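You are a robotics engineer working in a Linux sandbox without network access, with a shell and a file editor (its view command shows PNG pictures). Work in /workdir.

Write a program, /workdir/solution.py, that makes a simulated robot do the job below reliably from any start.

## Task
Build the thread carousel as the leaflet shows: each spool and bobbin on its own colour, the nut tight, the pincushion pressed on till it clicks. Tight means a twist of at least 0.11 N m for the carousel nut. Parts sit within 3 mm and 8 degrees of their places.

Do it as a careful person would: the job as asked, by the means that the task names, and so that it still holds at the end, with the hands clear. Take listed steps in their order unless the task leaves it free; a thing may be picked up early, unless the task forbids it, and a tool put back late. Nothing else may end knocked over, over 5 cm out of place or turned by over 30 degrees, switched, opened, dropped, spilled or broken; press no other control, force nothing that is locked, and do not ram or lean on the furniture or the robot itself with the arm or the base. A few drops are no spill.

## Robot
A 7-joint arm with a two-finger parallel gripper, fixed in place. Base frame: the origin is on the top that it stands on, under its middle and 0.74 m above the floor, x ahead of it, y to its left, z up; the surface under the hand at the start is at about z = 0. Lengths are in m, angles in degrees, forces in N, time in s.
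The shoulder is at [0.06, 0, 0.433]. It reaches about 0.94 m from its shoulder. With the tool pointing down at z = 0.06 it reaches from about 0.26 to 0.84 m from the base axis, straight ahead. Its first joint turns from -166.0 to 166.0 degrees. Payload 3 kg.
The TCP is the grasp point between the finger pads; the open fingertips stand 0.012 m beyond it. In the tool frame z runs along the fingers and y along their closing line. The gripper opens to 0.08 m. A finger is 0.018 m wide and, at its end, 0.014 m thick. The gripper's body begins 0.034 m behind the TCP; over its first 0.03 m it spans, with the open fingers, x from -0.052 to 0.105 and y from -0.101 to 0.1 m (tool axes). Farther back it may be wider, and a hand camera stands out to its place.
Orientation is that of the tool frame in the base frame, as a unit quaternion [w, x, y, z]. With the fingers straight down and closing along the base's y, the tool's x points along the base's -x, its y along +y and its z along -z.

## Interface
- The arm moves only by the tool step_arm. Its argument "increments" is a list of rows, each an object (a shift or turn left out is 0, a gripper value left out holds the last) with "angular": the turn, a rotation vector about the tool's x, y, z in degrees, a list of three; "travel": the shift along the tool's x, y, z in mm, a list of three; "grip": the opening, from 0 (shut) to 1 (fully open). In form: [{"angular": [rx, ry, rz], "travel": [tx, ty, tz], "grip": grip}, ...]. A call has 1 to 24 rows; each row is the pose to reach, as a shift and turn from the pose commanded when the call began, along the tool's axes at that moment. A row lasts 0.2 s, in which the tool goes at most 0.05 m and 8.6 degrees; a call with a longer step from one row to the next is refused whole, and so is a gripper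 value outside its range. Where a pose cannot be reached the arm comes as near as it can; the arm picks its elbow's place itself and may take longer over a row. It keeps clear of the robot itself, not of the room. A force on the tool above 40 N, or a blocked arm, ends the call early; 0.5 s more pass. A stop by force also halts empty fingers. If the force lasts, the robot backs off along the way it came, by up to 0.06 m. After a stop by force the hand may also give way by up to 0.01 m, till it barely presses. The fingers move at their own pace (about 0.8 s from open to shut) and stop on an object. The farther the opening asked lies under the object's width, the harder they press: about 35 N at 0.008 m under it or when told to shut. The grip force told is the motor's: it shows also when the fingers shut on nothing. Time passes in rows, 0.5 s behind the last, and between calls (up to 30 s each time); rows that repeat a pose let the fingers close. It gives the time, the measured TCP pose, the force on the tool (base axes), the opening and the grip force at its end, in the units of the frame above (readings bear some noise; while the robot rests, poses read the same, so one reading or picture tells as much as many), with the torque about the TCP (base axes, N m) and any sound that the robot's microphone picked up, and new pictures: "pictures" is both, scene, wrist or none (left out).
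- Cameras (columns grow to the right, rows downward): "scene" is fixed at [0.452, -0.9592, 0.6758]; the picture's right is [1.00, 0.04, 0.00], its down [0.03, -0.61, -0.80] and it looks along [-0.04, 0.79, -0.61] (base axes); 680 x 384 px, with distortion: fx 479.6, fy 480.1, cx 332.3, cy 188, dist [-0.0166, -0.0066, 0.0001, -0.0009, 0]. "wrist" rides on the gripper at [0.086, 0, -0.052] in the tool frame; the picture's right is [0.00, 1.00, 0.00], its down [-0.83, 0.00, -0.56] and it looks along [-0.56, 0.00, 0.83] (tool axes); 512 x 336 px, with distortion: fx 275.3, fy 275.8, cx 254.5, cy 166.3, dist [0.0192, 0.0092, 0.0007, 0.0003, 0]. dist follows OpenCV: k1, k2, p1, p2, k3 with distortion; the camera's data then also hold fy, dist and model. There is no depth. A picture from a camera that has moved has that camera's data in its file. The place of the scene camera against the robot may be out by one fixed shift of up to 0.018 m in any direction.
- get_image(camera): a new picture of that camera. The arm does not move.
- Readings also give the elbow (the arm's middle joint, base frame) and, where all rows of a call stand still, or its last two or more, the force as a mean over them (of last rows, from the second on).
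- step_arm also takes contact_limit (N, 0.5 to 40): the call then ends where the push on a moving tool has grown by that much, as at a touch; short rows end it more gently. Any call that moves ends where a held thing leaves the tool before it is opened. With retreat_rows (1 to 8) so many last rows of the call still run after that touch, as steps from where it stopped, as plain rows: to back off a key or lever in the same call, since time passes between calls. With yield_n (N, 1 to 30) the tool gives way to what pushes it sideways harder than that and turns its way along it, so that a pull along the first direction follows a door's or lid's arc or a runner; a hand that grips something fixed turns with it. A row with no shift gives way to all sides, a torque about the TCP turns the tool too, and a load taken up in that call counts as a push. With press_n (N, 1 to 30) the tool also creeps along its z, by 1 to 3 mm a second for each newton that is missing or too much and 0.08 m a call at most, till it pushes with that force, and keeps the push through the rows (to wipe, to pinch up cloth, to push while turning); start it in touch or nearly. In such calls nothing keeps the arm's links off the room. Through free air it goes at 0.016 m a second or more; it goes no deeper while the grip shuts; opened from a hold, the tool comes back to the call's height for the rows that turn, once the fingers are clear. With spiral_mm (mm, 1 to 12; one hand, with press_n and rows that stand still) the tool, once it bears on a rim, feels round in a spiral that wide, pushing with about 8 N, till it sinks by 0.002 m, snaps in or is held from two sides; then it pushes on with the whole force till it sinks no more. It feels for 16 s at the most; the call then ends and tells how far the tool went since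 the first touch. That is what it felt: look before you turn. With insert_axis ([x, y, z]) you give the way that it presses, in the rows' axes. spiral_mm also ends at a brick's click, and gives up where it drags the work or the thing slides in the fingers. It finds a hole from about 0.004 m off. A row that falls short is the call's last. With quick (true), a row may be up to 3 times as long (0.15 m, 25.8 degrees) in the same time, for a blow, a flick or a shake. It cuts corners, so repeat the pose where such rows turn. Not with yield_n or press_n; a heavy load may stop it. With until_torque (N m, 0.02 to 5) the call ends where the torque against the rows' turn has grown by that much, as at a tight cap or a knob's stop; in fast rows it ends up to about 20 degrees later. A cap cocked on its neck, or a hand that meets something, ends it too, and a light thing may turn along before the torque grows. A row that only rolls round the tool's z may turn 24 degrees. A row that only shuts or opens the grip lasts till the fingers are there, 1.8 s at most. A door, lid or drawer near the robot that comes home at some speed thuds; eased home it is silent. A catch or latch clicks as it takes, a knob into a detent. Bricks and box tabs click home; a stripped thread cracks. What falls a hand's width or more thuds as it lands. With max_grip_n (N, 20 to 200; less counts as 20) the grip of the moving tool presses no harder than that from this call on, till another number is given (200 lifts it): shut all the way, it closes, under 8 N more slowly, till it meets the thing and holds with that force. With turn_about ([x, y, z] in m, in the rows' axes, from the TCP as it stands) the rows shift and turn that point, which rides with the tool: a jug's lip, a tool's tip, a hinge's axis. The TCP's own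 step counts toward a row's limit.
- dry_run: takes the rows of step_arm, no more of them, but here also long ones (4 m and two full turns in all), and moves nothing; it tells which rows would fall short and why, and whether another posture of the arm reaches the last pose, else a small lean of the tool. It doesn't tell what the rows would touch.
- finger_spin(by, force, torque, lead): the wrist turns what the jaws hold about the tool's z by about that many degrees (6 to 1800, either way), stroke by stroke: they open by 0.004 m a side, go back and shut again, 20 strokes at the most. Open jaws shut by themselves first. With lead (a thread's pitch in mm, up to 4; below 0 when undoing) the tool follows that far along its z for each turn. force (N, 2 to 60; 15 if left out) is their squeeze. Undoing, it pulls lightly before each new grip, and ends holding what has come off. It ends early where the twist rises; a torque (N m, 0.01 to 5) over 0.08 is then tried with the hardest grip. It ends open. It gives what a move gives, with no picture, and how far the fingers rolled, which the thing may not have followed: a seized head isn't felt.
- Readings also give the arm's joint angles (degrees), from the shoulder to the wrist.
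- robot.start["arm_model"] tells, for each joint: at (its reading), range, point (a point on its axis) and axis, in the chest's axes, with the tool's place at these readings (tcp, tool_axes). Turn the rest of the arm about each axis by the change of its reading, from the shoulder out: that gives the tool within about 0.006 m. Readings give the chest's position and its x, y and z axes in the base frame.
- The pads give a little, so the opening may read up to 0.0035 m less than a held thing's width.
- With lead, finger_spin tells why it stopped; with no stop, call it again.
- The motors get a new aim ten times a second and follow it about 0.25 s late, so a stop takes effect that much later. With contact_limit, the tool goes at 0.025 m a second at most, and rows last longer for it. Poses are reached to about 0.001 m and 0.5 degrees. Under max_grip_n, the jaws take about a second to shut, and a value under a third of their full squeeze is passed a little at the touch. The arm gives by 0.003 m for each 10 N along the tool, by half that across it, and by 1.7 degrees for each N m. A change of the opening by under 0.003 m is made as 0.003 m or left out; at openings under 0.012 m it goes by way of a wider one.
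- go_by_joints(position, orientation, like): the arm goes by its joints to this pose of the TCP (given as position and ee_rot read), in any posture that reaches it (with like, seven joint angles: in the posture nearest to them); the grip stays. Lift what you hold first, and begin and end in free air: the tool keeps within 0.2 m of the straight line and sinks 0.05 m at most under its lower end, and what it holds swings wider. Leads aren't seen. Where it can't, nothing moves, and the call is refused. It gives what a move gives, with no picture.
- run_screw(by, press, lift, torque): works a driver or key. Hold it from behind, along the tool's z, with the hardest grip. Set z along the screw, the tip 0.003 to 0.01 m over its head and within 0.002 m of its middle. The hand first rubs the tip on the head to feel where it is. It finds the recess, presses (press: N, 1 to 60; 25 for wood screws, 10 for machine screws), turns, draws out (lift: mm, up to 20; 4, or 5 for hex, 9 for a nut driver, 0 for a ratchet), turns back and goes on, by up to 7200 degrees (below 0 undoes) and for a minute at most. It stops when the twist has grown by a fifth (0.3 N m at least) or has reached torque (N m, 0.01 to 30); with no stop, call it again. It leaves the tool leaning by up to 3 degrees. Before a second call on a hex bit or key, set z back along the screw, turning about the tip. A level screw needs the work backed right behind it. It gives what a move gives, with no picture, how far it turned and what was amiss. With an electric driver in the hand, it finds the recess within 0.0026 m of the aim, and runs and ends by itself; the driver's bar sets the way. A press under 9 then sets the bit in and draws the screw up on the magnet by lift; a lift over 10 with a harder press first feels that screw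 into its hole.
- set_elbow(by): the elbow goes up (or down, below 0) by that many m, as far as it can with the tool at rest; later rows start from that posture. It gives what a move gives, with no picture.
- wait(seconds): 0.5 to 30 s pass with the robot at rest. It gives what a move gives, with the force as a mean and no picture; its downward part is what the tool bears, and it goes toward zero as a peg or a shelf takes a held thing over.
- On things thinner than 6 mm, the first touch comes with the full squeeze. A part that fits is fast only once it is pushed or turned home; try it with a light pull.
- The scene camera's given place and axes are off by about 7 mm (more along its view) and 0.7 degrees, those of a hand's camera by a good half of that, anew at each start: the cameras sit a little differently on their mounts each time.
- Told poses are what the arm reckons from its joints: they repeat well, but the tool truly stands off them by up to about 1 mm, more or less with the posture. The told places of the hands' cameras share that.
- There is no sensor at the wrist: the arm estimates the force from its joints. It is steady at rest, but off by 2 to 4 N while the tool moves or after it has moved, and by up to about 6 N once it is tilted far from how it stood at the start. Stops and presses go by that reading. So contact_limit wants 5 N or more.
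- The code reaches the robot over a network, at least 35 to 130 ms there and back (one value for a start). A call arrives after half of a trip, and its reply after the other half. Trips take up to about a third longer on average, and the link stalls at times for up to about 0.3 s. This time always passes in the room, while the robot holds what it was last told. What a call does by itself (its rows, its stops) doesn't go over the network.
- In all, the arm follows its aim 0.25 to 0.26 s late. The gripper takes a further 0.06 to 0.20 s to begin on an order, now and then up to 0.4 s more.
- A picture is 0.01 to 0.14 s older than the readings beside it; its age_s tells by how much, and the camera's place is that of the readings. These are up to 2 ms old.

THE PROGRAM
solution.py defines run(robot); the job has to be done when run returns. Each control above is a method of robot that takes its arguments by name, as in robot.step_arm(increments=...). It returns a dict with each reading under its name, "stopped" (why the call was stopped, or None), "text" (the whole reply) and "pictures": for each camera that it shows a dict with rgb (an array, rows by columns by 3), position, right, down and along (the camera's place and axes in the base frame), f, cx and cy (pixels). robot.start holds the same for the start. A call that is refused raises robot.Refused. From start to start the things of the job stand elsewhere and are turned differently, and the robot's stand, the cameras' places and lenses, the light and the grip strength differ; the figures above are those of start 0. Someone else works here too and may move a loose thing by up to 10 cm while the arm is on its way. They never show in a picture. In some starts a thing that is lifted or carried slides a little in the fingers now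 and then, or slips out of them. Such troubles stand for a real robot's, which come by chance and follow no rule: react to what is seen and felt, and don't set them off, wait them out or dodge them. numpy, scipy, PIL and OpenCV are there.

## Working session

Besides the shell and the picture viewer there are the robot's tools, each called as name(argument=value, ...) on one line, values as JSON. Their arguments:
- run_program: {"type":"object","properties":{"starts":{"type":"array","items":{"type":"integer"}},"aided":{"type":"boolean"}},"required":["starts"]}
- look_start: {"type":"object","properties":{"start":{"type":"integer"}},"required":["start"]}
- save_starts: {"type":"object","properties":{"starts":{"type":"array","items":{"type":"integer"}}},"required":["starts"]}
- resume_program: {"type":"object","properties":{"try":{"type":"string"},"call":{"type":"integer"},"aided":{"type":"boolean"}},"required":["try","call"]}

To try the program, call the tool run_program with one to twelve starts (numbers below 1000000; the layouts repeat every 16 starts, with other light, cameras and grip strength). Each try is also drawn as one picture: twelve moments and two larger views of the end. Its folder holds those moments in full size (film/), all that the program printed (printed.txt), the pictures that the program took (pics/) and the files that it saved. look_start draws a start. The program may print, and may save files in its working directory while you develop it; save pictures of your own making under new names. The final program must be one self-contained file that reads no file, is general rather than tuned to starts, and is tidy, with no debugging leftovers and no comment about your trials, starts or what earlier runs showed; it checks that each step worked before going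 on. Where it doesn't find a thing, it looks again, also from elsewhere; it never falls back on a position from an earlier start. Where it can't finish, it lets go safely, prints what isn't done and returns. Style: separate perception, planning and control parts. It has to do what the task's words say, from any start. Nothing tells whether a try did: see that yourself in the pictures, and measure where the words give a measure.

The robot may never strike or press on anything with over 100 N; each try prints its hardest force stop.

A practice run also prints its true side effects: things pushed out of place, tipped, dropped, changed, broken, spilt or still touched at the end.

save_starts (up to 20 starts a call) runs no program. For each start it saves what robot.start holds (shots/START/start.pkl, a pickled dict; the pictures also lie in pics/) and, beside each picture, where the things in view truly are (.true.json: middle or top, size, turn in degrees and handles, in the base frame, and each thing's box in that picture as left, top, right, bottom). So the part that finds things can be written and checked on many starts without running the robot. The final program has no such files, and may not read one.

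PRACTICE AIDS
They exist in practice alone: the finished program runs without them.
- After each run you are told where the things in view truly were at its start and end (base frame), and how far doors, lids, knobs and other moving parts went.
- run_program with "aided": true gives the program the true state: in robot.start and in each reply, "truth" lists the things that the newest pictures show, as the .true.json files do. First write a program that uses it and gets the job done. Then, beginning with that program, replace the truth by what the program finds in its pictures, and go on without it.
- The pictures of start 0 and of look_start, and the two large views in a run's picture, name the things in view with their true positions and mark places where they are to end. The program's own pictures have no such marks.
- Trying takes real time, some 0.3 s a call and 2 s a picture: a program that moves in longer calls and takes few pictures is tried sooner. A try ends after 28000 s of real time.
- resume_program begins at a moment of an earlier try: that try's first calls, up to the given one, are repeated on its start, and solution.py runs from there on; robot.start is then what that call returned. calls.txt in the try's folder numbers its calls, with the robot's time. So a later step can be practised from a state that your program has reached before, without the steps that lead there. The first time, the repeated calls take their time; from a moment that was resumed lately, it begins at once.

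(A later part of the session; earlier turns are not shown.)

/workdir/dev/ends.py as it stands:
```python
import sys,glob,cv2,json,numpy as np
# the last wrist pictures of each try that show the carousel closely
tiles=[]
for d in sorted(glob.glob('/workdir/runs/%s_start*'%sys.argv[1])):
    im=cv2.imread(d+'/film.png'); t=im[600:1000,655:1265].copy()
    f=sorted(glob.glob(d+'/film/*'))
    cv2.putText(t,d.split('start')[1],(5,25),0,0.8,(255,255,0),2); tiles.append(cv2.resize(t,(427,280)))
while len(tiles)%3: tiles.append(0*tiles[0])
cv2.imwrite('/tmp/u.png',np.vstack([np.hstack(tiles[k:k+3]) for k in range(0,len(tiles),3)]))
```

View /tmp/u.png

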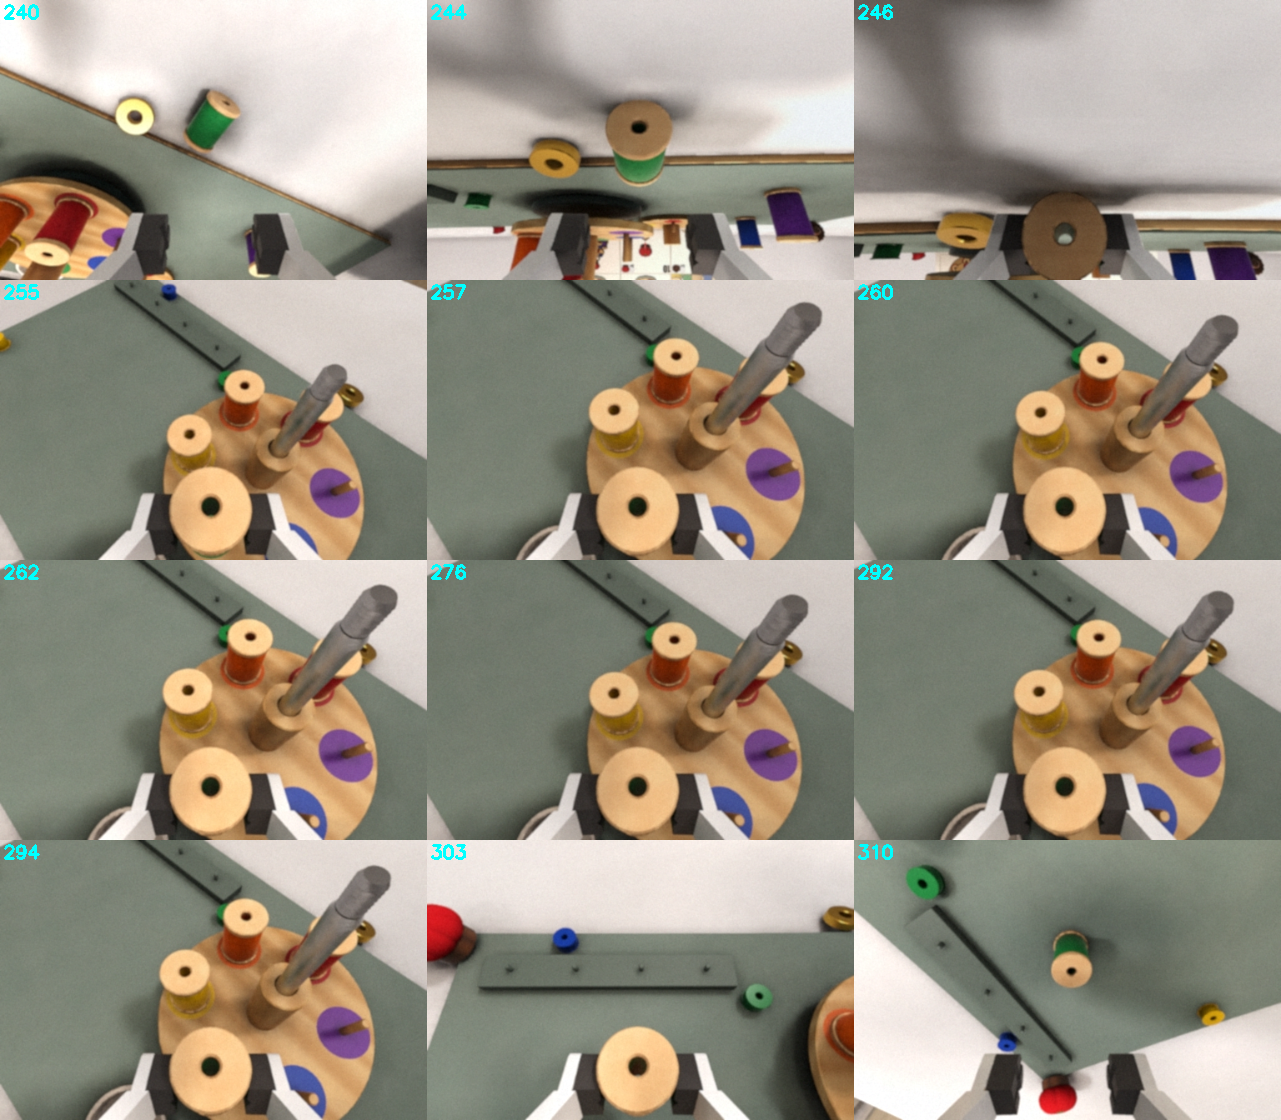

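run_program(starts=[12012,12013,12014,12015,12028,12029,12030,12031,12027,12018,12020,12023])

```text
start 12012: the program ran to its end; ended at 1385 s after 607 calls; force stops 0; side effects: none; picture: runs/075_start12012/film.png
truly, at the start (base frame, m): carousel foot middle [0.455, 0.181, 0.085], turned 22.0 degrees; bearing ring middle [0.279, 0.108, 0.008], turned 172.0 degrees; bearing ring middle [0.332, 0.253, 0.012], turned 101.0 degrees; large tier middle [0.63, 0.318, 0.039], turned 0.0 degrees; cotton spool middle [0.323, 0.166, 0.029], turned 24.0 degrees; cotton spool middle [0.165, 0.195, 0.029], turned 69.0 degrees; cotton spool middle [0.251, 0.227, 0.029], turned -133.0 degrees; cotton spool middle [0.214, 0.084, 0.014], turned 170.0 degrees; cotton spool middle [0.227, 0.282, 0.029], turned 81.0 degrees; cotton spool middle [0.273, 0.405, 0.029], turned -177.0 degrees; small tier middle [0.366, 0.39, 0.026], turned -91.0 degrees; machine bobbin middle [0.734, 0.32, 0.014], turned 130.0 degrees; machine bobbin middle [0.79, 0.408, 0.014], turned 141.0 degrees; machine bobbin middle [0.819, 0.153, 0.01], turned -146.0 degrees; machine bobbin middle [0.73, 0.273, 0.014], turned -171.0 degrees; button dish middle [0.475, 0.373, 0.014], turned 0.0 degrees
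truly, at the end (base frame, m): carousel foot middle [0.455, 0.181, 0.085], turned 22.0 degrees; large tier middle [0.455, 0.18, 0.063], turned 1.0 degrees; cotton spool middle [0.454, 0.235, 0.061], turned 112.0 degrees; cotton spool middle [0.456, 0.126, 0.061], turned 29.0 degrees; cotton spool middle [0.407, 0.152, 0.061], turned 28.0 degrees; cotton spool middle [0.502, 0.208, 0.061], turned -93.0 degrees; cotton spool middle [0.407, 0.207, 0.061], turned -8.0 degrees; cotton spool middle [0.503, 0.154, 0.061], turned -37.0 degrees; small tier middle [0.455, 0.18, 0.12], turned 2.0 degrees; machine bobbin middle [0.419, 0.179, 0.116], turned 162.0 degrees; machine bobbin middle [0.456, 0.145, 0.116], turned -118.0 degrees; machine bobbin middle [0.453, 0.216, 0.116], turned 101.0 degrees; machine bobbin middle [0.491, 0.181, 0.116], turned -37.0 degrees; button dish middle [0.455, 0.18, 0.144], turned -158.0 degrees; carousel nut middle [0.455, 0.181, 0.166], turned -168.0 degrees; round pincushion middle [0.455, 0.181, 0.191], turned 69.0 degrees
green spool: the green spool slipped out of the fingers
second ring: the second ring slipped out of the fingers

start 12013: the program ran to its end; ended at 1431 s after 610 calls; force stops 0; side effects: none; picture: runs/075_start12013/film.png
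truly, at the start (base frame, m): carousel foot middle [0.51, 0.203, 0.085], turned 0.0 degrees; bearing ring middle [0.338, 0.084, 0.012], turned -164.0 degrees; bearing ring middle [0.497, 0.088, 0.012], turned -66.0 degrees; large tier middle [0.68, 0.268, 0.039], turned 0.0 degrees; cotton spool middle [0.437, 0.058, 0.021], turned -105.0 degrees; cotton spool middle [0.222, 0.11, 0.029], turned -103.0 degrees; cotton spool middle [0.573, 0.103, 0.029], turned -44.0 degrees; cotton spool middle [0.396, 0.169, 0.029], turned 111.0 degrees; cotton spool middle [0.325, 0.259, 0.029], turned 0.0 degrees; cotton spool middle [0.237, 0.307, 0.029], turned -122.0 degrees; small tier middle [0.405, 0.308, 0.026], turned 0.0 degrees; machine bobbin middle [0.673, 0.39, 0.01], turned -174.0 degrees; machine bobbin middle [0.769, 0.06, 0.006], turned -147.0 degrees; machine bobbin middle [0.565, 0.349, 0.014], turned -147.0 degrees; machine bobbin middle [0.73, 0.089, 0.014], turned -13.0 degrees; button dish middle [0.525, 0.323, 0.014], turned 0.0 degrees
truly, at the end (base frame, m): carousel foot middle [0.51, 0.203, 0.085], turned 0.0 degrees; large tier middle [0.51, 0.203, 0.063], turned 2.0 degrees; cotton spool middle [0.509, 0.257, 0.061], turned 4.0 degrees; cotton spool middle [0.512, 0.147, 0.061], turned -173.0 degrees; cotton spool middle [0.463, 0.173, 0.061], turned -163.0 degrees; cotton spool middle [0.461, 0.229, 0.061], turned -47.0 degrees; cotton spool middle [0.559, 0.176, 0.061], turned -11.0 degrees; small tier middle [0.51, 0.203, 0.12], turned 2.0 degrees; machine bobbin middle [0.474, 0.202, 0.116], turned -64.0 degrees; machine bobbin middle [0.511, 0.167, 0.116], turned -135.0 degrees; machine bobbin middle [0.51, 0.239, 0.116], turned -94.0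 degrees; machine bobbin middle [0.547, 0.204, 0.116], turned 89.0 degrees; button dish middle [0.51, 0.203, 0.144], turned -18.0 degrees; carousel nut middle [0.51, 0.203, 0.166], turned 75.0 degrees; round pincushion middle [0.51, 0.203, 0.191], turned 105.0 degrees; carousel project board middle [0.51, 0.223, 0.013], turned 0.0 degrees

start 12014: the program ran to its end; ended at 1367 s after 595 calls; force stops 0; side effects: none; picture: runs/075_start12014/film.png
truly, at the start (base frame, m): carousel foot middle [0.487, 0.262, 0.085], turned 0.0 degrees; bearing ring middle [0.23, 0.147, 0.012], turned -25.0 degrees; bearing ring middle [0.291, 0.239, 0.012], turned -155.0 degrees; large tier middle [0.657, 0.327, 0.039], turned 0.0 degrees; cotton spool middle [0.577, 0.167, 0.029], turned -28.0 degrees; cotton spool middle [0.449, 0.161, 0.029], turned 86.0 degrees; cotton spool middle [0.344, 0.114, 0.021], turned -38.0 degrees; cotton spool middle [0.212, 0.211, 0.029], turned 179.0 degrees; cotton spool middle [0.349, 0.272, 0.029], turned 74.0 degrees; cotton spool middle [0.24, 0.38, 0.029], turned -149.0 degrees; small tier middle [0.382, 0.367, 0.026], turned 0.0 degrees; machine bobbin middle [0.272, 0.118, 0.01], turned 0.0 degrees; machine bobbin middle [0.686, 0.218, 0.014], turned -112.0 degrees; machine bobbin middle [0.764, 0.237, 0.014], turned 144.0 degrees; machine bobbin middle [0.817, 0.192, 0.018], turned 57.0 degrees; button dish middle [0.502, 0.382, 0.014], turned 0.0 degrees
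truly, at the end (base frame, m): carousel foot middle [0.487, 0.262, 0.085], turned -1.0 degrees; large tier middle [0.487, 0.262, 0.063], turned 0.0 degrees; cotton spool middle [0.487, 0.316, 0.061], turned -75.0 degrees; cotton spool middle [0.487, 0.207, 0.061], turned -65.0 degrees; cotton spool middle [0.439, 0.234, 0.061], turned 153.0 degrees; cotton spool middle [0.535, 0.289, 0.061], turned 169.0 degrees; cotton spool middle [0.439, 0.289, 0.061], turned 76.0 degrees; cotton spool middle [0.535, 0.234, 0.061], turned -9.0 degrees; small tier middle [0.487, 0.261, 0.12], turned 0.0 degrees; machine bobbin middle [0.451, 0.261, 0.116], turned -95.0 degrees; machine bobbin middle [0.487, 0.225, 0.116], turned -120.0 degrees; machine bobbin middle [0.487, 0.297, 0.116], turned 26.0 degrees; machine bobbin middle [0.523, 0.261, 0.116], turned -115.0 degrees; button dish middle [0.487, 0.262, 0.144], turned -25.0 degrees; carousel nut middle [0.487, 0.262, 0.166], turned -8.0 degrees; round pincushion middle [0.487, 0.262, 0.191], turned 137.0 degrees

start 12015: the program ran to its end; ended at 1305 s after 569 calls; force stops 0; side effects: none; picture: runs/075_start12015/film.png
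truly, at the start (base frame, m): carousel foot middle [0.452, 0.156, 0.085], turned 88.0 degrees; bearing ring middle [0.309, 0.2, 0.012], turned -100.0 degrees; bearing ring middle [0.553, 0.199, 0.012], turned 126.0 degrees; large tier middle [0.63, 0.318, 0.039], turned 0.0 degrees; cotton spool middle [0.267, 0.086, 0.014], turned -1.0 degrees; cotton spool middle [0.202, 0.104, 0.024], turned 92.0 degrees; cotton spool middle [0.253, 0.182, 0.029], turned 55.0 degrees; cotton spool middle [0.25, 0.248, 0.029], turned -60.0 degrees; cotton spool middle [0.217, 0.409, 0.029], turned 118.0 degrees; cotton spool middle [0.133, 0.353, 0.029], turned -73.0 degrees; small tier middle [0.355, 0.358, 0.026], turned 0.0 degrees; machine bobbin middle [0.516, 0.324, 0.014], turned 48.0 degrees; machine bobbin middle [0.804, 0.283, 0.014], turned -145.0 degrees; machine bobbin middle [0.686, 0.196, 0.014], turned -120.0 degrees; machine bobbin middle [0.743, 0.297, 0.014], turned 31.0 degrees; button dish middle [0.475, 0.373, 0.014], turned 0.0 degrees
truly, at the end (base frame, m): carousel foot middle [0.43, 0.253, 0.085], turned -3.0 degrees; large tier middle [0.43, 0.253, 0.062], turned 1.0 degrees; cotton spool middle [0.43, 0.198, 0.06], turned 69.0 degrees; cotton spool middle [0.382, 0.225, 0.06], turned -169.0 degrees; cotton spool middle [0.477, 0.281, 0.06], turned -58.0 degrees; cotton spool middle [0.382, 0.28, 0.06], turned -111.0 degrees; cotton spool middle [0.478, 0.226, 0.06], turned -63.0 degrees; small tier middle [0.43, 0.253, 0.119], turned 3.0 degrees; machine bobbin middle [0.393, 0.251, 0.115], turned -159.0 degrees; machine bobbin middle [0.431, 0.217, 0.115], turned -73.0 degrees; machine bobbin middle [0.465, 0.255, 0.115], turned 104.0 degrees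; button dish middle [0.43, 0.253, 0.143], turned 131.0 degrees; carousel nut middle [0.43, 0.253, 0.166], turned -69.0 degrees; round pincushion middle [0.43, 0.253, 0.19], turned 161.0 degrees; carousel project board middle [0.46, 0.273, 0.012], turned 0.0 degrees

start 12028: the program ran to its end; ended at 1330 s after 584 calls; force stops 0; side effects: none; picture: runs/075_start12028/film.png
truly, at the start (base frame, m): carousel foot middle [0.455, 0.181, 0.085], turned 22.0 degrees; bearing ring middle [0.279, 0.108, 0.008], turned 172.0 degrees; bearing ring middle [0.332, 0.253, 0.012], turned 101.0 degrees; large tier middle [0.63, 0.318, 0.039], turned 0.0 degrees; cotton spool middle [0.323, 0.166, 0.029], turned 24.0 degrees; cotton spool middle [0.165, 0.195, 0.029], turned 69.0 degrees; cotton spool middle [0.251, 0.227, 0.029], turned -133.0 degrees; cotton spool middle [0.214, 0.084, 0.014], turned 170.0 degrees; cotton spool middle [0.227, 0.282, 0.029], turned 81.0 degrees; cotton spool middle [0.273, 0.405, 0.029], turned -177.0 degrees; small tier middle [0.366, 0.39, 0.026], turned -91.0 degrees; machine bobbin middle [0.734, 0.32, 0.014], turned 130.0 degrees; machine bobbin middle [0.79, 0.408, 0.014], turned 141.0 degrees; machine bobbin middle [0.819, 0.153, 0.01], turned -146.0 degrees; machine bobbin middle [0.73, 0.273, 0.014], turned -171.0 degrees; button dish middle [0.475, 0.373, 0.014], turned 0.0 degrees
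truly, at the end (base frame, m): large tier middle [0.455, 0.181, 0.063], turned -1.0 degrees; cotton spool middle [0.456, 0.236, 0.061], turned 102.0 degrees; cotton spool middle [0.454, 0.126, 0.061], turned 27.0 degrees; cotton spool middle [0.407, 0.154, 0.061], turned 37.0 degrees; cotton spool middle [0.503, 0.207, 0.061], turned -139.0 degrees; cotton spool middle [0.408, 0.209, 0.061], turned 98.0 degrees; cotton spool middle [0.502, 0.152, 0.061], turned 52.0 degrees; small tier middle [0.455, 0.181, 0.12], turned -1.0 degrees; machine bobbin middle [0.418, 0.182, 0.116], turned 168.0 degrees; machine bobbin middle [0.454, 0.145, 0.116], turned -119.0 degrees; machine bobbin middle [0.454, 0.217, 0.116], turned 92.0 degrees; machine bobbin middle [0.49, 0.181, 0.116], turned -31.0 degrees; button dish middle [0.455, 0.181, 0.144], turned -71.0 degrees; carousel nut middle [0.455, 0.181, 0.166], turned -159.0 degrees; round pincushion middle [0.455, 0.181, 0.191], turned 137.0 degrees; carousel project board middle [0.46, 0.273, 0.013], turned 0.0 degrees
blue spool: the blue spool has moved

start 12029: the program ran to its end; ended at 1338 s after 602 calls; force stops 0; side effects: none; picture: runs/075_start12029/film.png
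truly, at the start (base frame, m): carousel foot middle [0.51, 0.203, 0.085], turned 0.0 degrees; bearing ring middle [0.338, 0.084, 0.012], turned -164.0 degrees; bearing ring middle [0.497, 0.088, 0.012], turned -66.0 degrees; large tier middle [0.68, 0.268, 0.039], turned 0.0 degrees; cotton spool middle [0.437, 0.058, 0.021], turned -105.0 degrees; cotton spool middle [0.222, 0.11, 0.029], turned -103.0 degrees; cotton spool middle [0.573, 0.103, 0.029], turned -43.0 degrees; cotton spool middle [0.396, 0.169, 0.029], turned 111.0 degrees; cotton spool middle [0.325, 0.259, 0.029], turned 0.0 degrees; cotton spool middle [0.237, 0.307, 0.029], turned -122.0 degrees; small tier middle [0.405, 0.308, 0.026], turned 0.0 degrees; machine bobbin middle [0.673, 0.39, 0.01], turned -174.0 degrees; machine bobbin middle [0.769, 0.06, 0.006], turned -147.0 degrees; machine bobbin middle [0.565, 0.349, 0.014], turned -147.0 degrees; machine bobbin middle [0.73, 0.089, 0.014], turned -13.0 degrees; button dish middle [0.525, 0.323, 0.014], turned 0.0 degrees
truly, at the end (base frame, m): carousel foot middle [0.51, 0.203, 0.085], turned -1.0 degrees; large tier middle [0.51, 0.203, 0.063], turned -2.0 degrees; cotton spool middle [0.512, 0.258, 0.061], turned -17.0 degrees; cotton spool middle [0.508, 0.148, 0.061], turned 176.0 degrees; cotton spool middle [0.462, 0.177, 0.061], turned -166.0 degrees; cotton spool middle [0.559, 0.229, 0.061], turned 130.0 degrees; cotton spool middle [0.464, 0.232, 0.061], turned 108.0 degrees; cotton spool middle [0.557, 0.175, 0.061], turned 157.0 degrees; small tier middle [0.51, 0.203, 0.12], turned -2.0 degrees; machine bobbin middle [0.474, 0.204, 0.116], turned -67.0 degrees; machine bobbin middle [0.509, 0.166, 0.116], turned -140.0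 degrees; machine bobbin middle [0.511, 0.238, 0.116], turned -98.0 degrees; machine bobbin middle [0.546, 0.201, 0.116], turned 95.0 degrees; button dish middle [0.51, 0.203, 0.144], turned -92.0 degrees; carousel nut middle [0.51, 0.203, 0.166], turned 13.0 degrees; round pincushion middle [0.51, 0.203, 0.191], turned -88.0 degrees
small tier: the small tier has moved

start 12030: the program ran to its end; ended at 1305 s after 584 calls; force stops 0; side effects: none; picture: runs/075_start12030/film.png
truly, at the start (base frame, m): carousel foot middle [0.487, 0.262, 0.085], turned 0.0 degrees; bearing ring middle [0.23, 0.147, 0.012], turned -25.0 degrees; bearing ring middle [0.291, 0.239, 0.012], turned -155.0 degrees; large tier middle [0.657, 0.327, 0.039], turned 0.0 degrees; cotton spool middle [0.577, 0.167, 0.029], turned -28.0 degrees; cotton spool middle [0.449, 0.161, 0.029], turned 86.0 degrees; cotton spool middle [0.344, 0.114, 0.021], turned -38.0 degrees; cotton spool middle [0.212, 0.211, 0.029], turned 179.0 degrees; cotton spool middle [0.349, 0.272, 0.029], turned 74.0 degrees; cotton spool middle [0.24, 0.38, 0.029], turned -149.0 degrees; small tier middle [0.382, 0.367, 0.026], turned 0.0 degrees; machine bobbin middle [0.272, 0.118, 0.01], turned 0.0 degrees; machine bobbin middle [0.686, 0.218, 0.014], turned -112.0 degrees; machine bobbin middle [0.764, 0.237, 0.014], turned 144.0 degrees; machine bobbin middle [0.817, 0.192, 0.018], turned 57.0 degrees; button dish middle [0.502, 0.382, 0.014], turned 0.0 degrees
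truly, at the end (base frame, m): large tier middle [0.487, 0.262, 0.063], turned -1.0 degrees; cotton spool middle [0.488, 0.317, 0.061], turned -77.0 degrees; cotton spool middle [0.486, 0.207, 0.061], turned -75.0 degrees; cotton spool middle [0.438, 0.235, 0.061], turned 141.0 degrees; cotton spool middle [0.535, 0.289, 0.061], turned 169.0 degrees; cotton spool middle [0.439, 0.29, 0.061], turned 74.0 degrees; cotton spool middle [0.534, 0.234, 0.061], turned -10.0 degrees; small tier middle [0.487, 0.262, 0.12], turned -1.0 degrees; machine bobbin middle [0.451, 0.262, 0.116], turned -71.0 degrees; machine bobbin middle [0.487, 0.225, 0.116], turned -102.0 degrees; machine bobbin middle [0.488, 0.297, 0.116], turned 4.0 degrees; machine bobbin middle [0.523, 0.261, 0.116], turned -116.0 degrees; button dish middle [0.487, 0.262, 0.144], turned -21.0 degrees; carousel nut middle [0.487, 0.262, 0.166], turned 171.0 degrees; round pincushion middle [0.487, 0.262, 0.191], turned 141.0 degrees; carousel project board middle [0.487, 0.282, 0.013], turned 0.0 degrees

start 12031: the program ran to its end; ended at 1311 s after 570 calls; force stops 0; side effects: none; picture: runs/075_start12031/film.png
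truly, at the start (base frame, m): carousel foot middle [0.452, 0.156, 0.085], turned 88.0 degrees; bearing ring middle [0.309, 0.2, 0.012], turned -99.0 degrees; bearing ring middle [0.553, 0.199, 0.012], turned 126.0 degrees; large tier middle [0.63, 0.318, 0.039], turned 0.0 degrees; cotton spool middle [0.267, 0.086, 0.014], turned -1.0 degrees; cotton spool middle [0.202, 0.104, 0.024], turned 92.0 degrees; cotton spool middle [0.253, 0.182, 0.029], turned 55.0 degrees; cotton spool middle [0.25, 0.248, 0.029], turned -60.0 degrees; cotton spool middle [0.217, 0.409, 0.029], turned 118.0 degrees; cotton spool middle [0.133, 0.353, 0.029], turned -73.0 degrees; small tier middle [0.355, 0.358, 0.026], turned 0.0 degrees; machine bobbin middle [0.516, 0.324, 0.014], turned 48.0 degrees; machine bobbin middle [0.804, 0.283, 0.014], turned -145.0 degrees; machine bobbin middle [0.686, 0.196, 0.014], turned -120.0 degrees; machine bobbin middle [0.743, 0.297, 0.014], turned 31.0 degrees; button dish middle [0.475, 0.373, 0.014], turned 0.0 degrees
truly, at the end (base frame, m): large tier middle [0.43, 0.252, 0.062], turned 0.0 degrees; cotton spool middle [0.43, 0.308, 0.06], turned -30.0 degrees; cotton spool middle [0.431, 0.197, 0.06], turned 68.0 degrees; cotton spool middle [0.383, 0.225, 0.06], turned -115.0 degrees; cotton spool middle [0.478, 0.28, 0.06], turned -49.0 degrees; cotton spool middle [0.478, 0.225, 0.06], turned -73.0 degrees; small tier middle [0.43, 0.252, 0.119], turned 0.0 degrees; machine bobbin middle [0.431, 0.216, 0.115], turned -65.0 degrees; machine bobbin middle [0.431, 0.288, 0.115], turned -150.0 degrees; machine bobbin middle [0.467, 0.252, 0.115], turned 92.0 degrees; button dish middle [0.43, 0.252, 0.143], turned 150.0 degrees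; carousel nut middle [0.43, 0.252, 0.166], turned -76.0 degrees; round pincushion middle [0.43, 0.252, 0.19], turned 150.0 degrees; carousel project board middle [0.46, 0.273, 0.012], turned 0.0 degrees; leaflet middle [0.38, 0.579, 0.133], turned -1.0 degrees

start 12027: the program ran to its end; ended at 1431 s after 639 calls; force stops 0; side effects: none; picture: runs/075_start12027/film.png
truly, at the start (base frame, m): carousel foot middle [0.1, 0.309, 0.083], turned -83.0 degrees; bearing ring middle [0.244, 0.352, 0.012], turned -117.0 degrees; bearing ring middle [0.238, 0.503, 0.012], turned 175.0 degrees; large tier middle [0.318, 0.17, 0.039], turned -90.0 degrees; cotton spool middle [0.197, 0.559, 0.029], turned -134.0 degrees; cotton spool middle [0.258, 0.453, 0.029], turned 167.0 degrees; cotton spool middle [0.109, 0.441, 0.021], turned -107.0 degrees; cotton spool middle [0.09, 0.513, 0.014], turned -83.0 degrees; cotton spool middle [0.388, 0.641, 0.029], turned 16.0 degrees; cotton spool middle [0.305, 0.64, 0.029], turned 176.0 degrees; small tier middle [0.358, 0.445, 0.026], turned -90.0 degrees; machine bobbin middle [0.433, 0.166, 0.01], turned 62.0 degrees; machine bobbin middle [0.44, 0.059, 0.01], turned 96.0 degrees; machine bobbin middle [0.234, 0.068, 0.014], turned 96.0 degrees; machine bobbin middle [0.259, 0.315, 0.014], turned -82.0 degrees; button dish middle [0.373, 0.325, 0.014], turned -90.0 degrees
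truly, at the end (base frame, m): carousel foot middle [0.196, 0.38, 0.085], turned -165.0 degrees; large tier middle [0.196, 0.38, 0.062], turned -88.0 degrees; cotton spool middle [0.25, 0.382, 0.06], turned -112.0 degrees; cotton spool middle [0.14, 0.378, 0.06], turned 137.0 degrees; cotton spool middle [0.167, 0.427, 0.06], turned 8.0 degrees; cotton spool middle [0.224, 0.333, 0.06], turned -13.0 degrees; cotton spool middle [0.222, 0.428, 0.06], turned -73.0 degrees; cotton spool middle [0.169, 0.332, 0.06], turned -103.0 degrees; small tier middle [0.196, 0.38, 0.119], turned -95.0 degrees; machine bobbin middle [0.199, 0.416, 0.115], turned -48.0 degrees; machine bobbin middle [0.16, 0.383, 0.115], turned 106.0 degrees; machine bobbin middle [0.232, 0.377, 0.115], turned 79.0 degrees; machine bobbin middle [0.193, 0.345, 0.115], turned -108.0 degrees; button dish middle [0.196, 0.38, 0.143], turned -48.0 degrees; carousel nut middle [0.196, 0.38, 0.166], turned 147.0 degrees; round pincushion middle [0.196, 0.38, 0.19], turned -61.0 degrees
pincushion: the pincushion slipped out of the fingers
pincushion: the pincushion slipped out of the fingers

start 12018: the program ran to its end; ended at 1405 s after 626 calls; force stops 0; side effects: none; picture: runs/075_start12018/film.png
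truly, at the start (base frame, m): carousel foot middle [0.469, -0.182, 0.085], turned -45.0 degrees; bearing ring middle [0.542, -0.333, 0.012], turned 90.0 degrees; bearing ring middle [0.193, -0.036, 0.012], turned 144.0 degrees; large tier middle [0.635, -0.256, 0.039], turned -45.0 degrees; cotton spool middle [0.289, -0.236, 0.014], turned -37.0 degrees; cotton spool middle [0.407, -0.302, 0.029], turned 30.0 degrees; cotton spool middle [0.259, -0.139, 0.029], turned 113.0 degrees; cotton spool middle [0.372, -0.224, 0.029], turned 56.0 degrees; cotton spool middle [0.28, 0.048, 0.029], turned 54.0 degrees; cotton spool middle [0.369, 0.056, 0.029], turned 53.0 degrees; small tier middle [0.469, -0.033, 0.026], turned -45.0 degrees; machine bobbin middle [0.666, -0.122, 0.006], turned -32.0 degrees; machine bobbin middle [0.53, -0.317, 0.019], turned -153.0 degrees; machine bobbin middle [0.727, -0.357, 0.014], turned -140.0 degrees; machine bobbin middle [0.518, -0.282, 0.014], turned 132.0 degrees; button dish middle [0.564, -0.108, 0.014], turned -45.0 degrees
truly, at the end (base frame, m): carousel foot middle [0.469, -0.182, 0.085], turned -45.0 degrees; large tier middle [0.469, -0.182, 0.063], turned -45.0 degrees; cotton spool middle [0.508, -0.142, 0.061], turned -85.0 degrees; cotton spool middle [0.43, -0.221, 0.061], turned -125.0 degrees; cotton spool middle [0.415, -0.168, 0.061], turned -7.0 degrees; cotton spool middle [0.522, -0.196, 0.061], turned -148.0 degrees; cotton spool middle [0.454, -0.128, 0.061], turned 150.0 degrees; cotton spool middle [0.483, -0.234, 0.061], turned 9.0 degrees; small tier middle [0.469, -0.182, 0.12], turned -45.0 degrees; machine bobbin middle [0.443, -0.156, 0.116], turned -87.0 degrees; machine bobbin middle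 [0.444, -0.207, 0.116], turned 41.0 degrees; machine bobbin middle [0.494, -0.156, 0.116], turned -146.0 degrees; machine bobbin middle [0.495, -0.207, 0.116], turned -152.0 degrees; button dish middle [0.469, -0.182, 0.144], turned -140.0 degrees; carousel nut middle [0.469, -0.182, 0.166], turned 162.0 degrees; round pincushion middle [0.469, -0.182, 0.191], turned 41.0 degrees
purple spool: the purple spool has moved

start 12020: the program ran to its end; ended at 1243 s after 546 calls; force stops 0; side effects: none; picture: runs/075_start12020/film.png
truly, at the start (base frame, m): carousel foot middle [0.434, -0.284, 0.085], turned -46.0 degrees; bearing ring middle [0.193, -0.107, 0.012], turned -69.0 degrees; bearing ring middle [0.202, -0.238, 0.01], turned 134.0 degrees; large tier middle [0.598, -0.362, 0.039], turned -46.0 degrees; cotton spool middle [0.405, -0.407, 0.029], turned -22.0 degrees; cotton spool middle [0.364, -0.352, 0.029], turned -23.0 degrees; cotton spool middle [0.149, -0.173, 0.029], turned -103.0 degrees; cotton spool middle [0.265, -0.186, 0.029], turned 34.0 degrees; cotton spool middle [0.357, 0.019, 0.029], turned 133.0 degrees; cotton spool middle [0.418, -0.038, 0.029], turned -136.0 degrees; small tier middle [0.437, -0.135, 0.026], turned -46.0 degrees; machine bobbin middle [0.557, -0.466, 0.014], turned -50.0 degrees; machine bobbin middle [0.353, -0.2, 0.014], turned -152.0 degrees; machine bobbin middle [0.324, -0.377, 0.006], turned -92.0 degrees; machine bobbin middle [0.62, -0.605, 0.006], turned 138.0 degrees; button dish middle [0.284, -0.325, 0.012], turned 152.0 degrees
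truly, at the end (base frame, m): carousel foot middle [0.434, -0.284, 0.085], turned -46.0 degrees; large tier middle [0.434, -0.284, 0.063], turned -46.0 degrees; cotton spool middle [0.473, -0.246, 0.061], turned -48.0 degrees; cotton spool middle [0.394, -0.322, 0.061], turned 172.0 degrees; cotton spool middle [0.381, -0.268, 0.061], turned -160.0 degrees; cotton spool middle [0.486, -0.299, 0.061], turned 97.0 degrees; cotton spool middle [0.42, -0.23, 0.061], turned -92.0 degrees; cotton spool middle [0.447, -0.337, 0.061], turned 98.0 degrees; small tier middle [0.434, -0.283, 0.12], turned -46.0 degrees; machine bobbin middle [0.409, -0.257, 0.116], turned -127.0 degrees; machine bobbin middle [0.408, -0.308, 0.116], turned -79.0 degrees; machine bobbin middle [0.46, -0.258, 0.116], turned 91.0 degrees; machine bobbin middle [0.459, -0.309, 0.116], turned -28.0 degrees; button dish middle [0.434, -0.283, 0.144], turned 70.0 degrees; carousel nut middle [0.434, -0.284, 0.166], turned -74.0 degrees; round pincushion middle [0.434, -0.284, 0.191], turned 123.0 degrees
pincushion: the pincushion has moved

start 12023: the program ran to its end; ended at 1250 s after 544 calls; force stops 0; side effects: none; picture: runs/075_start12023/film.png
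truly, at the start (base frame, m): carousel foot middle [0.46, 0.253, 0.085], turned 0.0 degrees; bearing ring middle [0.595, 0.11, 0.008], turned 34.0 degrees; bearing ring middle [0.386, 0.11, 0.008], turned 0.0 degrees; large tier middle [0.63, 0.318, 0.039], turned 0.0 degrees; cotton spool middle [0.271, 0.223, 0.029], turned -1.0 degrees; cotton spool middle [0.201, 0.125, 0.029], turned 154.0 degrees; cotton spool middle [0.331, 0.133, 0.029], turned 126.0 degrees; cotton spool middle [0.16, 0.358, 0.029], turned 102.0 degrees; cotton spool middle [0.26, 0.317, 0.029], turned -63.0 degrees; small tier middle [0.355, 0.358, 0.026], turned 0.0 degrees; machine bobbin middle [0.489, 0.147, 0.014], turned 96.0 degrees; machine bobbin middle [0.606, 0.139, 0.018], turned -177.0 degrees; machine bobbin middle [0.577, 0.429, 0.011], turned 136.0 degrees; machine bobbin middle [0.799, 0.182, 0.014], turned -141.0 degrees; button dish middle [0.506, 0.366, 0.014], turned -107.0 degrees; carousel nut middle [0.764, 0.264, 0.023], turned 124.0 degrees
truly, at the end (base frame, m): large tier middle [0.46, 0.253, 0.063], turned 4.0 degrees; cotton spool middle [0.457, 0.308, 0.061], turned 73.0 degrees; cotton spool middle [0.464, 0.198, 0.061], turned 164.0 degrees; cotton spool middle [0.415, 0.222, 0.061], turned 58.0 degrees; cotton spool middle [0.506, 0.284, 0.061], turned 166.0 degrees; cotton spool middle [0.411, 0.277, 0.061], turned -134.0 degrees; cotton spool middle [0.51, 0.229, 0.061], turned -108.0 degrees; small tier middle [0.46, 0.253, 0.12], turned 4.0 degrees; machine bobbin middle [0.424, 0.251, 0.116], turned -9.0 degrees; machine bobbin middle [0.463, 0.217, 0.116], turned 53.0 degrees; machine bobbin middle [0.458, 0.289, 0.116], turned -76.0 degrees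; machine bobbin middle [0.497, 0.256, 0.116], turned -136.0 degrees; button dish middle [0.46, 0.253, 0.144], turned 37.0 degrees; carousel nut middle [0.46, 0.253, 0.166], turned -62.0 degrees; round pincushion middle [0.46, 0.253, 0.191], turned -16.0 degrees; carousel project board middle [0.46, 0.273, 0.013], turned 0.0 degrees
yellow spool: the yellow spool has moved
```

```bash
cd /workdir && cmp solution.py runs/075_start12023/solution.py && echo same-file && cat > dev/late.py <<'EOF'
import sys,glob,cv2,numpy as np
rows=[]
for d in sys.argv[2:]:
    base='/workdir/runs/%s_start%s'%(sys.argv[1],d)
    f=sorted(glob.glob(base+'/pics/*wrist.png'),key=lambda s:int(s.split('/')[-1].split('_')[0]))
    row=[]
    for k in (-17,-16,-1):
        im=cv2.resize(cv2.imread(f[k]),(320,210)); cv2.putText(im,d+' '+f[k].split('/')[-1][:3],(3,14),0,0.5,(255,255,0),1); row.append(im)
    row.append(cv2.resize(cv2.imread(sorted(glob.glob(base+'/film/*'))[-1]),(320,210)))
    rows.append(np.hstack(row))
cv2.imwrite('/tmp/late.png',np.vstack(rows))
EOF
python dev/late.py 075 12013 12015 12031 12027; python dev/ends.py 075
```

```text
same-file
```

View /tmp/late.png

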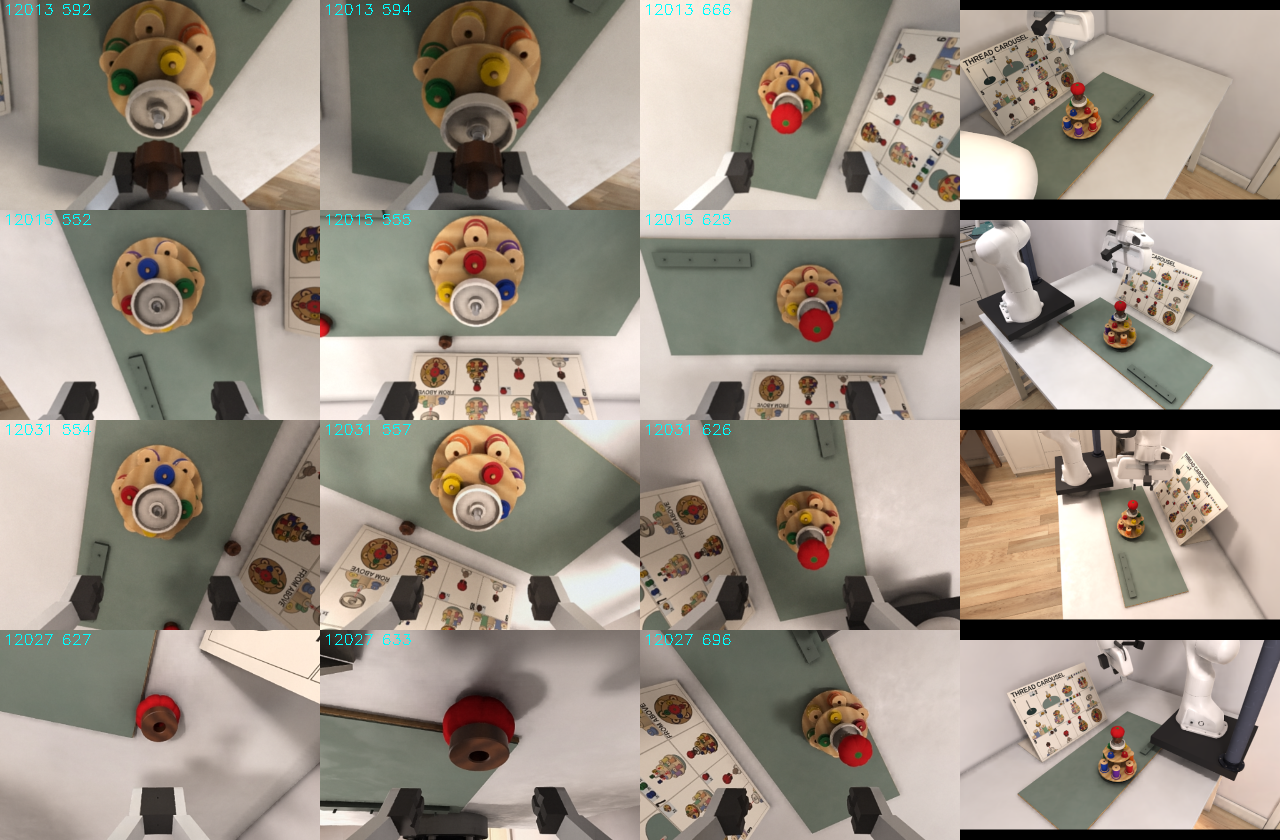

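View /tmp/u.png

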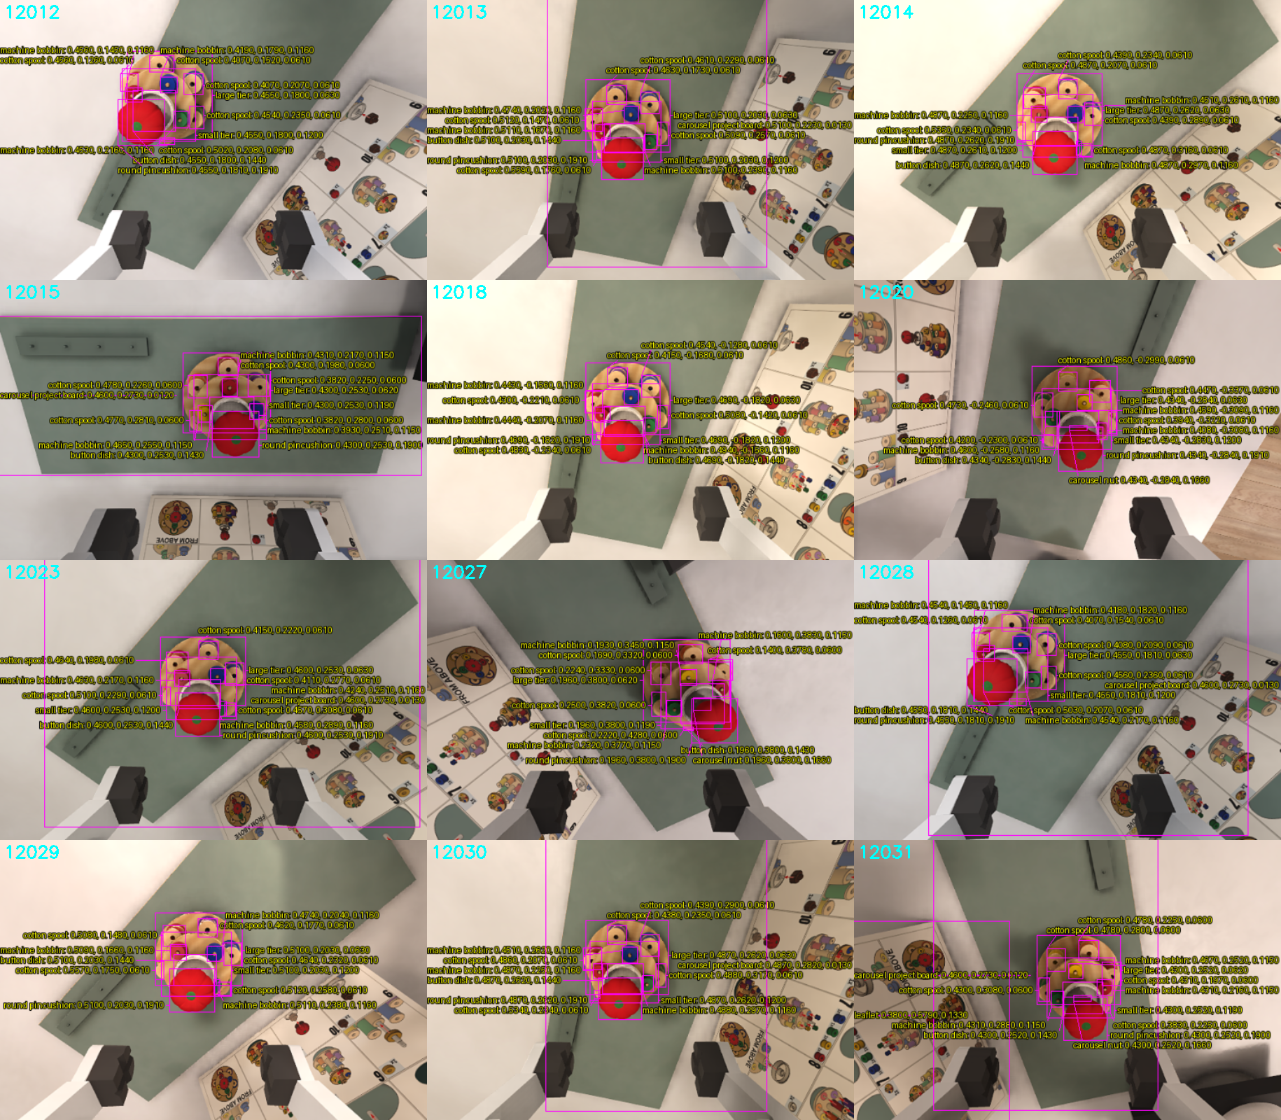

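```bash
cd /workdir && cmp solution.py runs/074_start12000/solution.py && cmp solution.py runs/075_start12023/solution.py && echo "same file in both batches"; grep -nE 'print\(|open\(|pickle|truth|/workdir|TODO|debug|imwrite|sleep' solution.py; grep -h . runs/07[45]_*/printed.txt | sed -E 's/^[a-z ]+: (the [a-z ]+ (has moved|slipped))/\2/' | sort | uniq -c
```

```text
same file in both batches
2592:                print(f"{name}: {trouble}")
2663:        print(f"Stopped: {trouble}.")
2668:        print("Not done:", ", ".join(name for name in ORDER if name not in self.world.built))
      1 green spool: the green spool does not go on
      9 has moved
      1 red bobbin: go_by_joints was refused: it found no way there; nothing moved
      5 slipped out of the fingers
```

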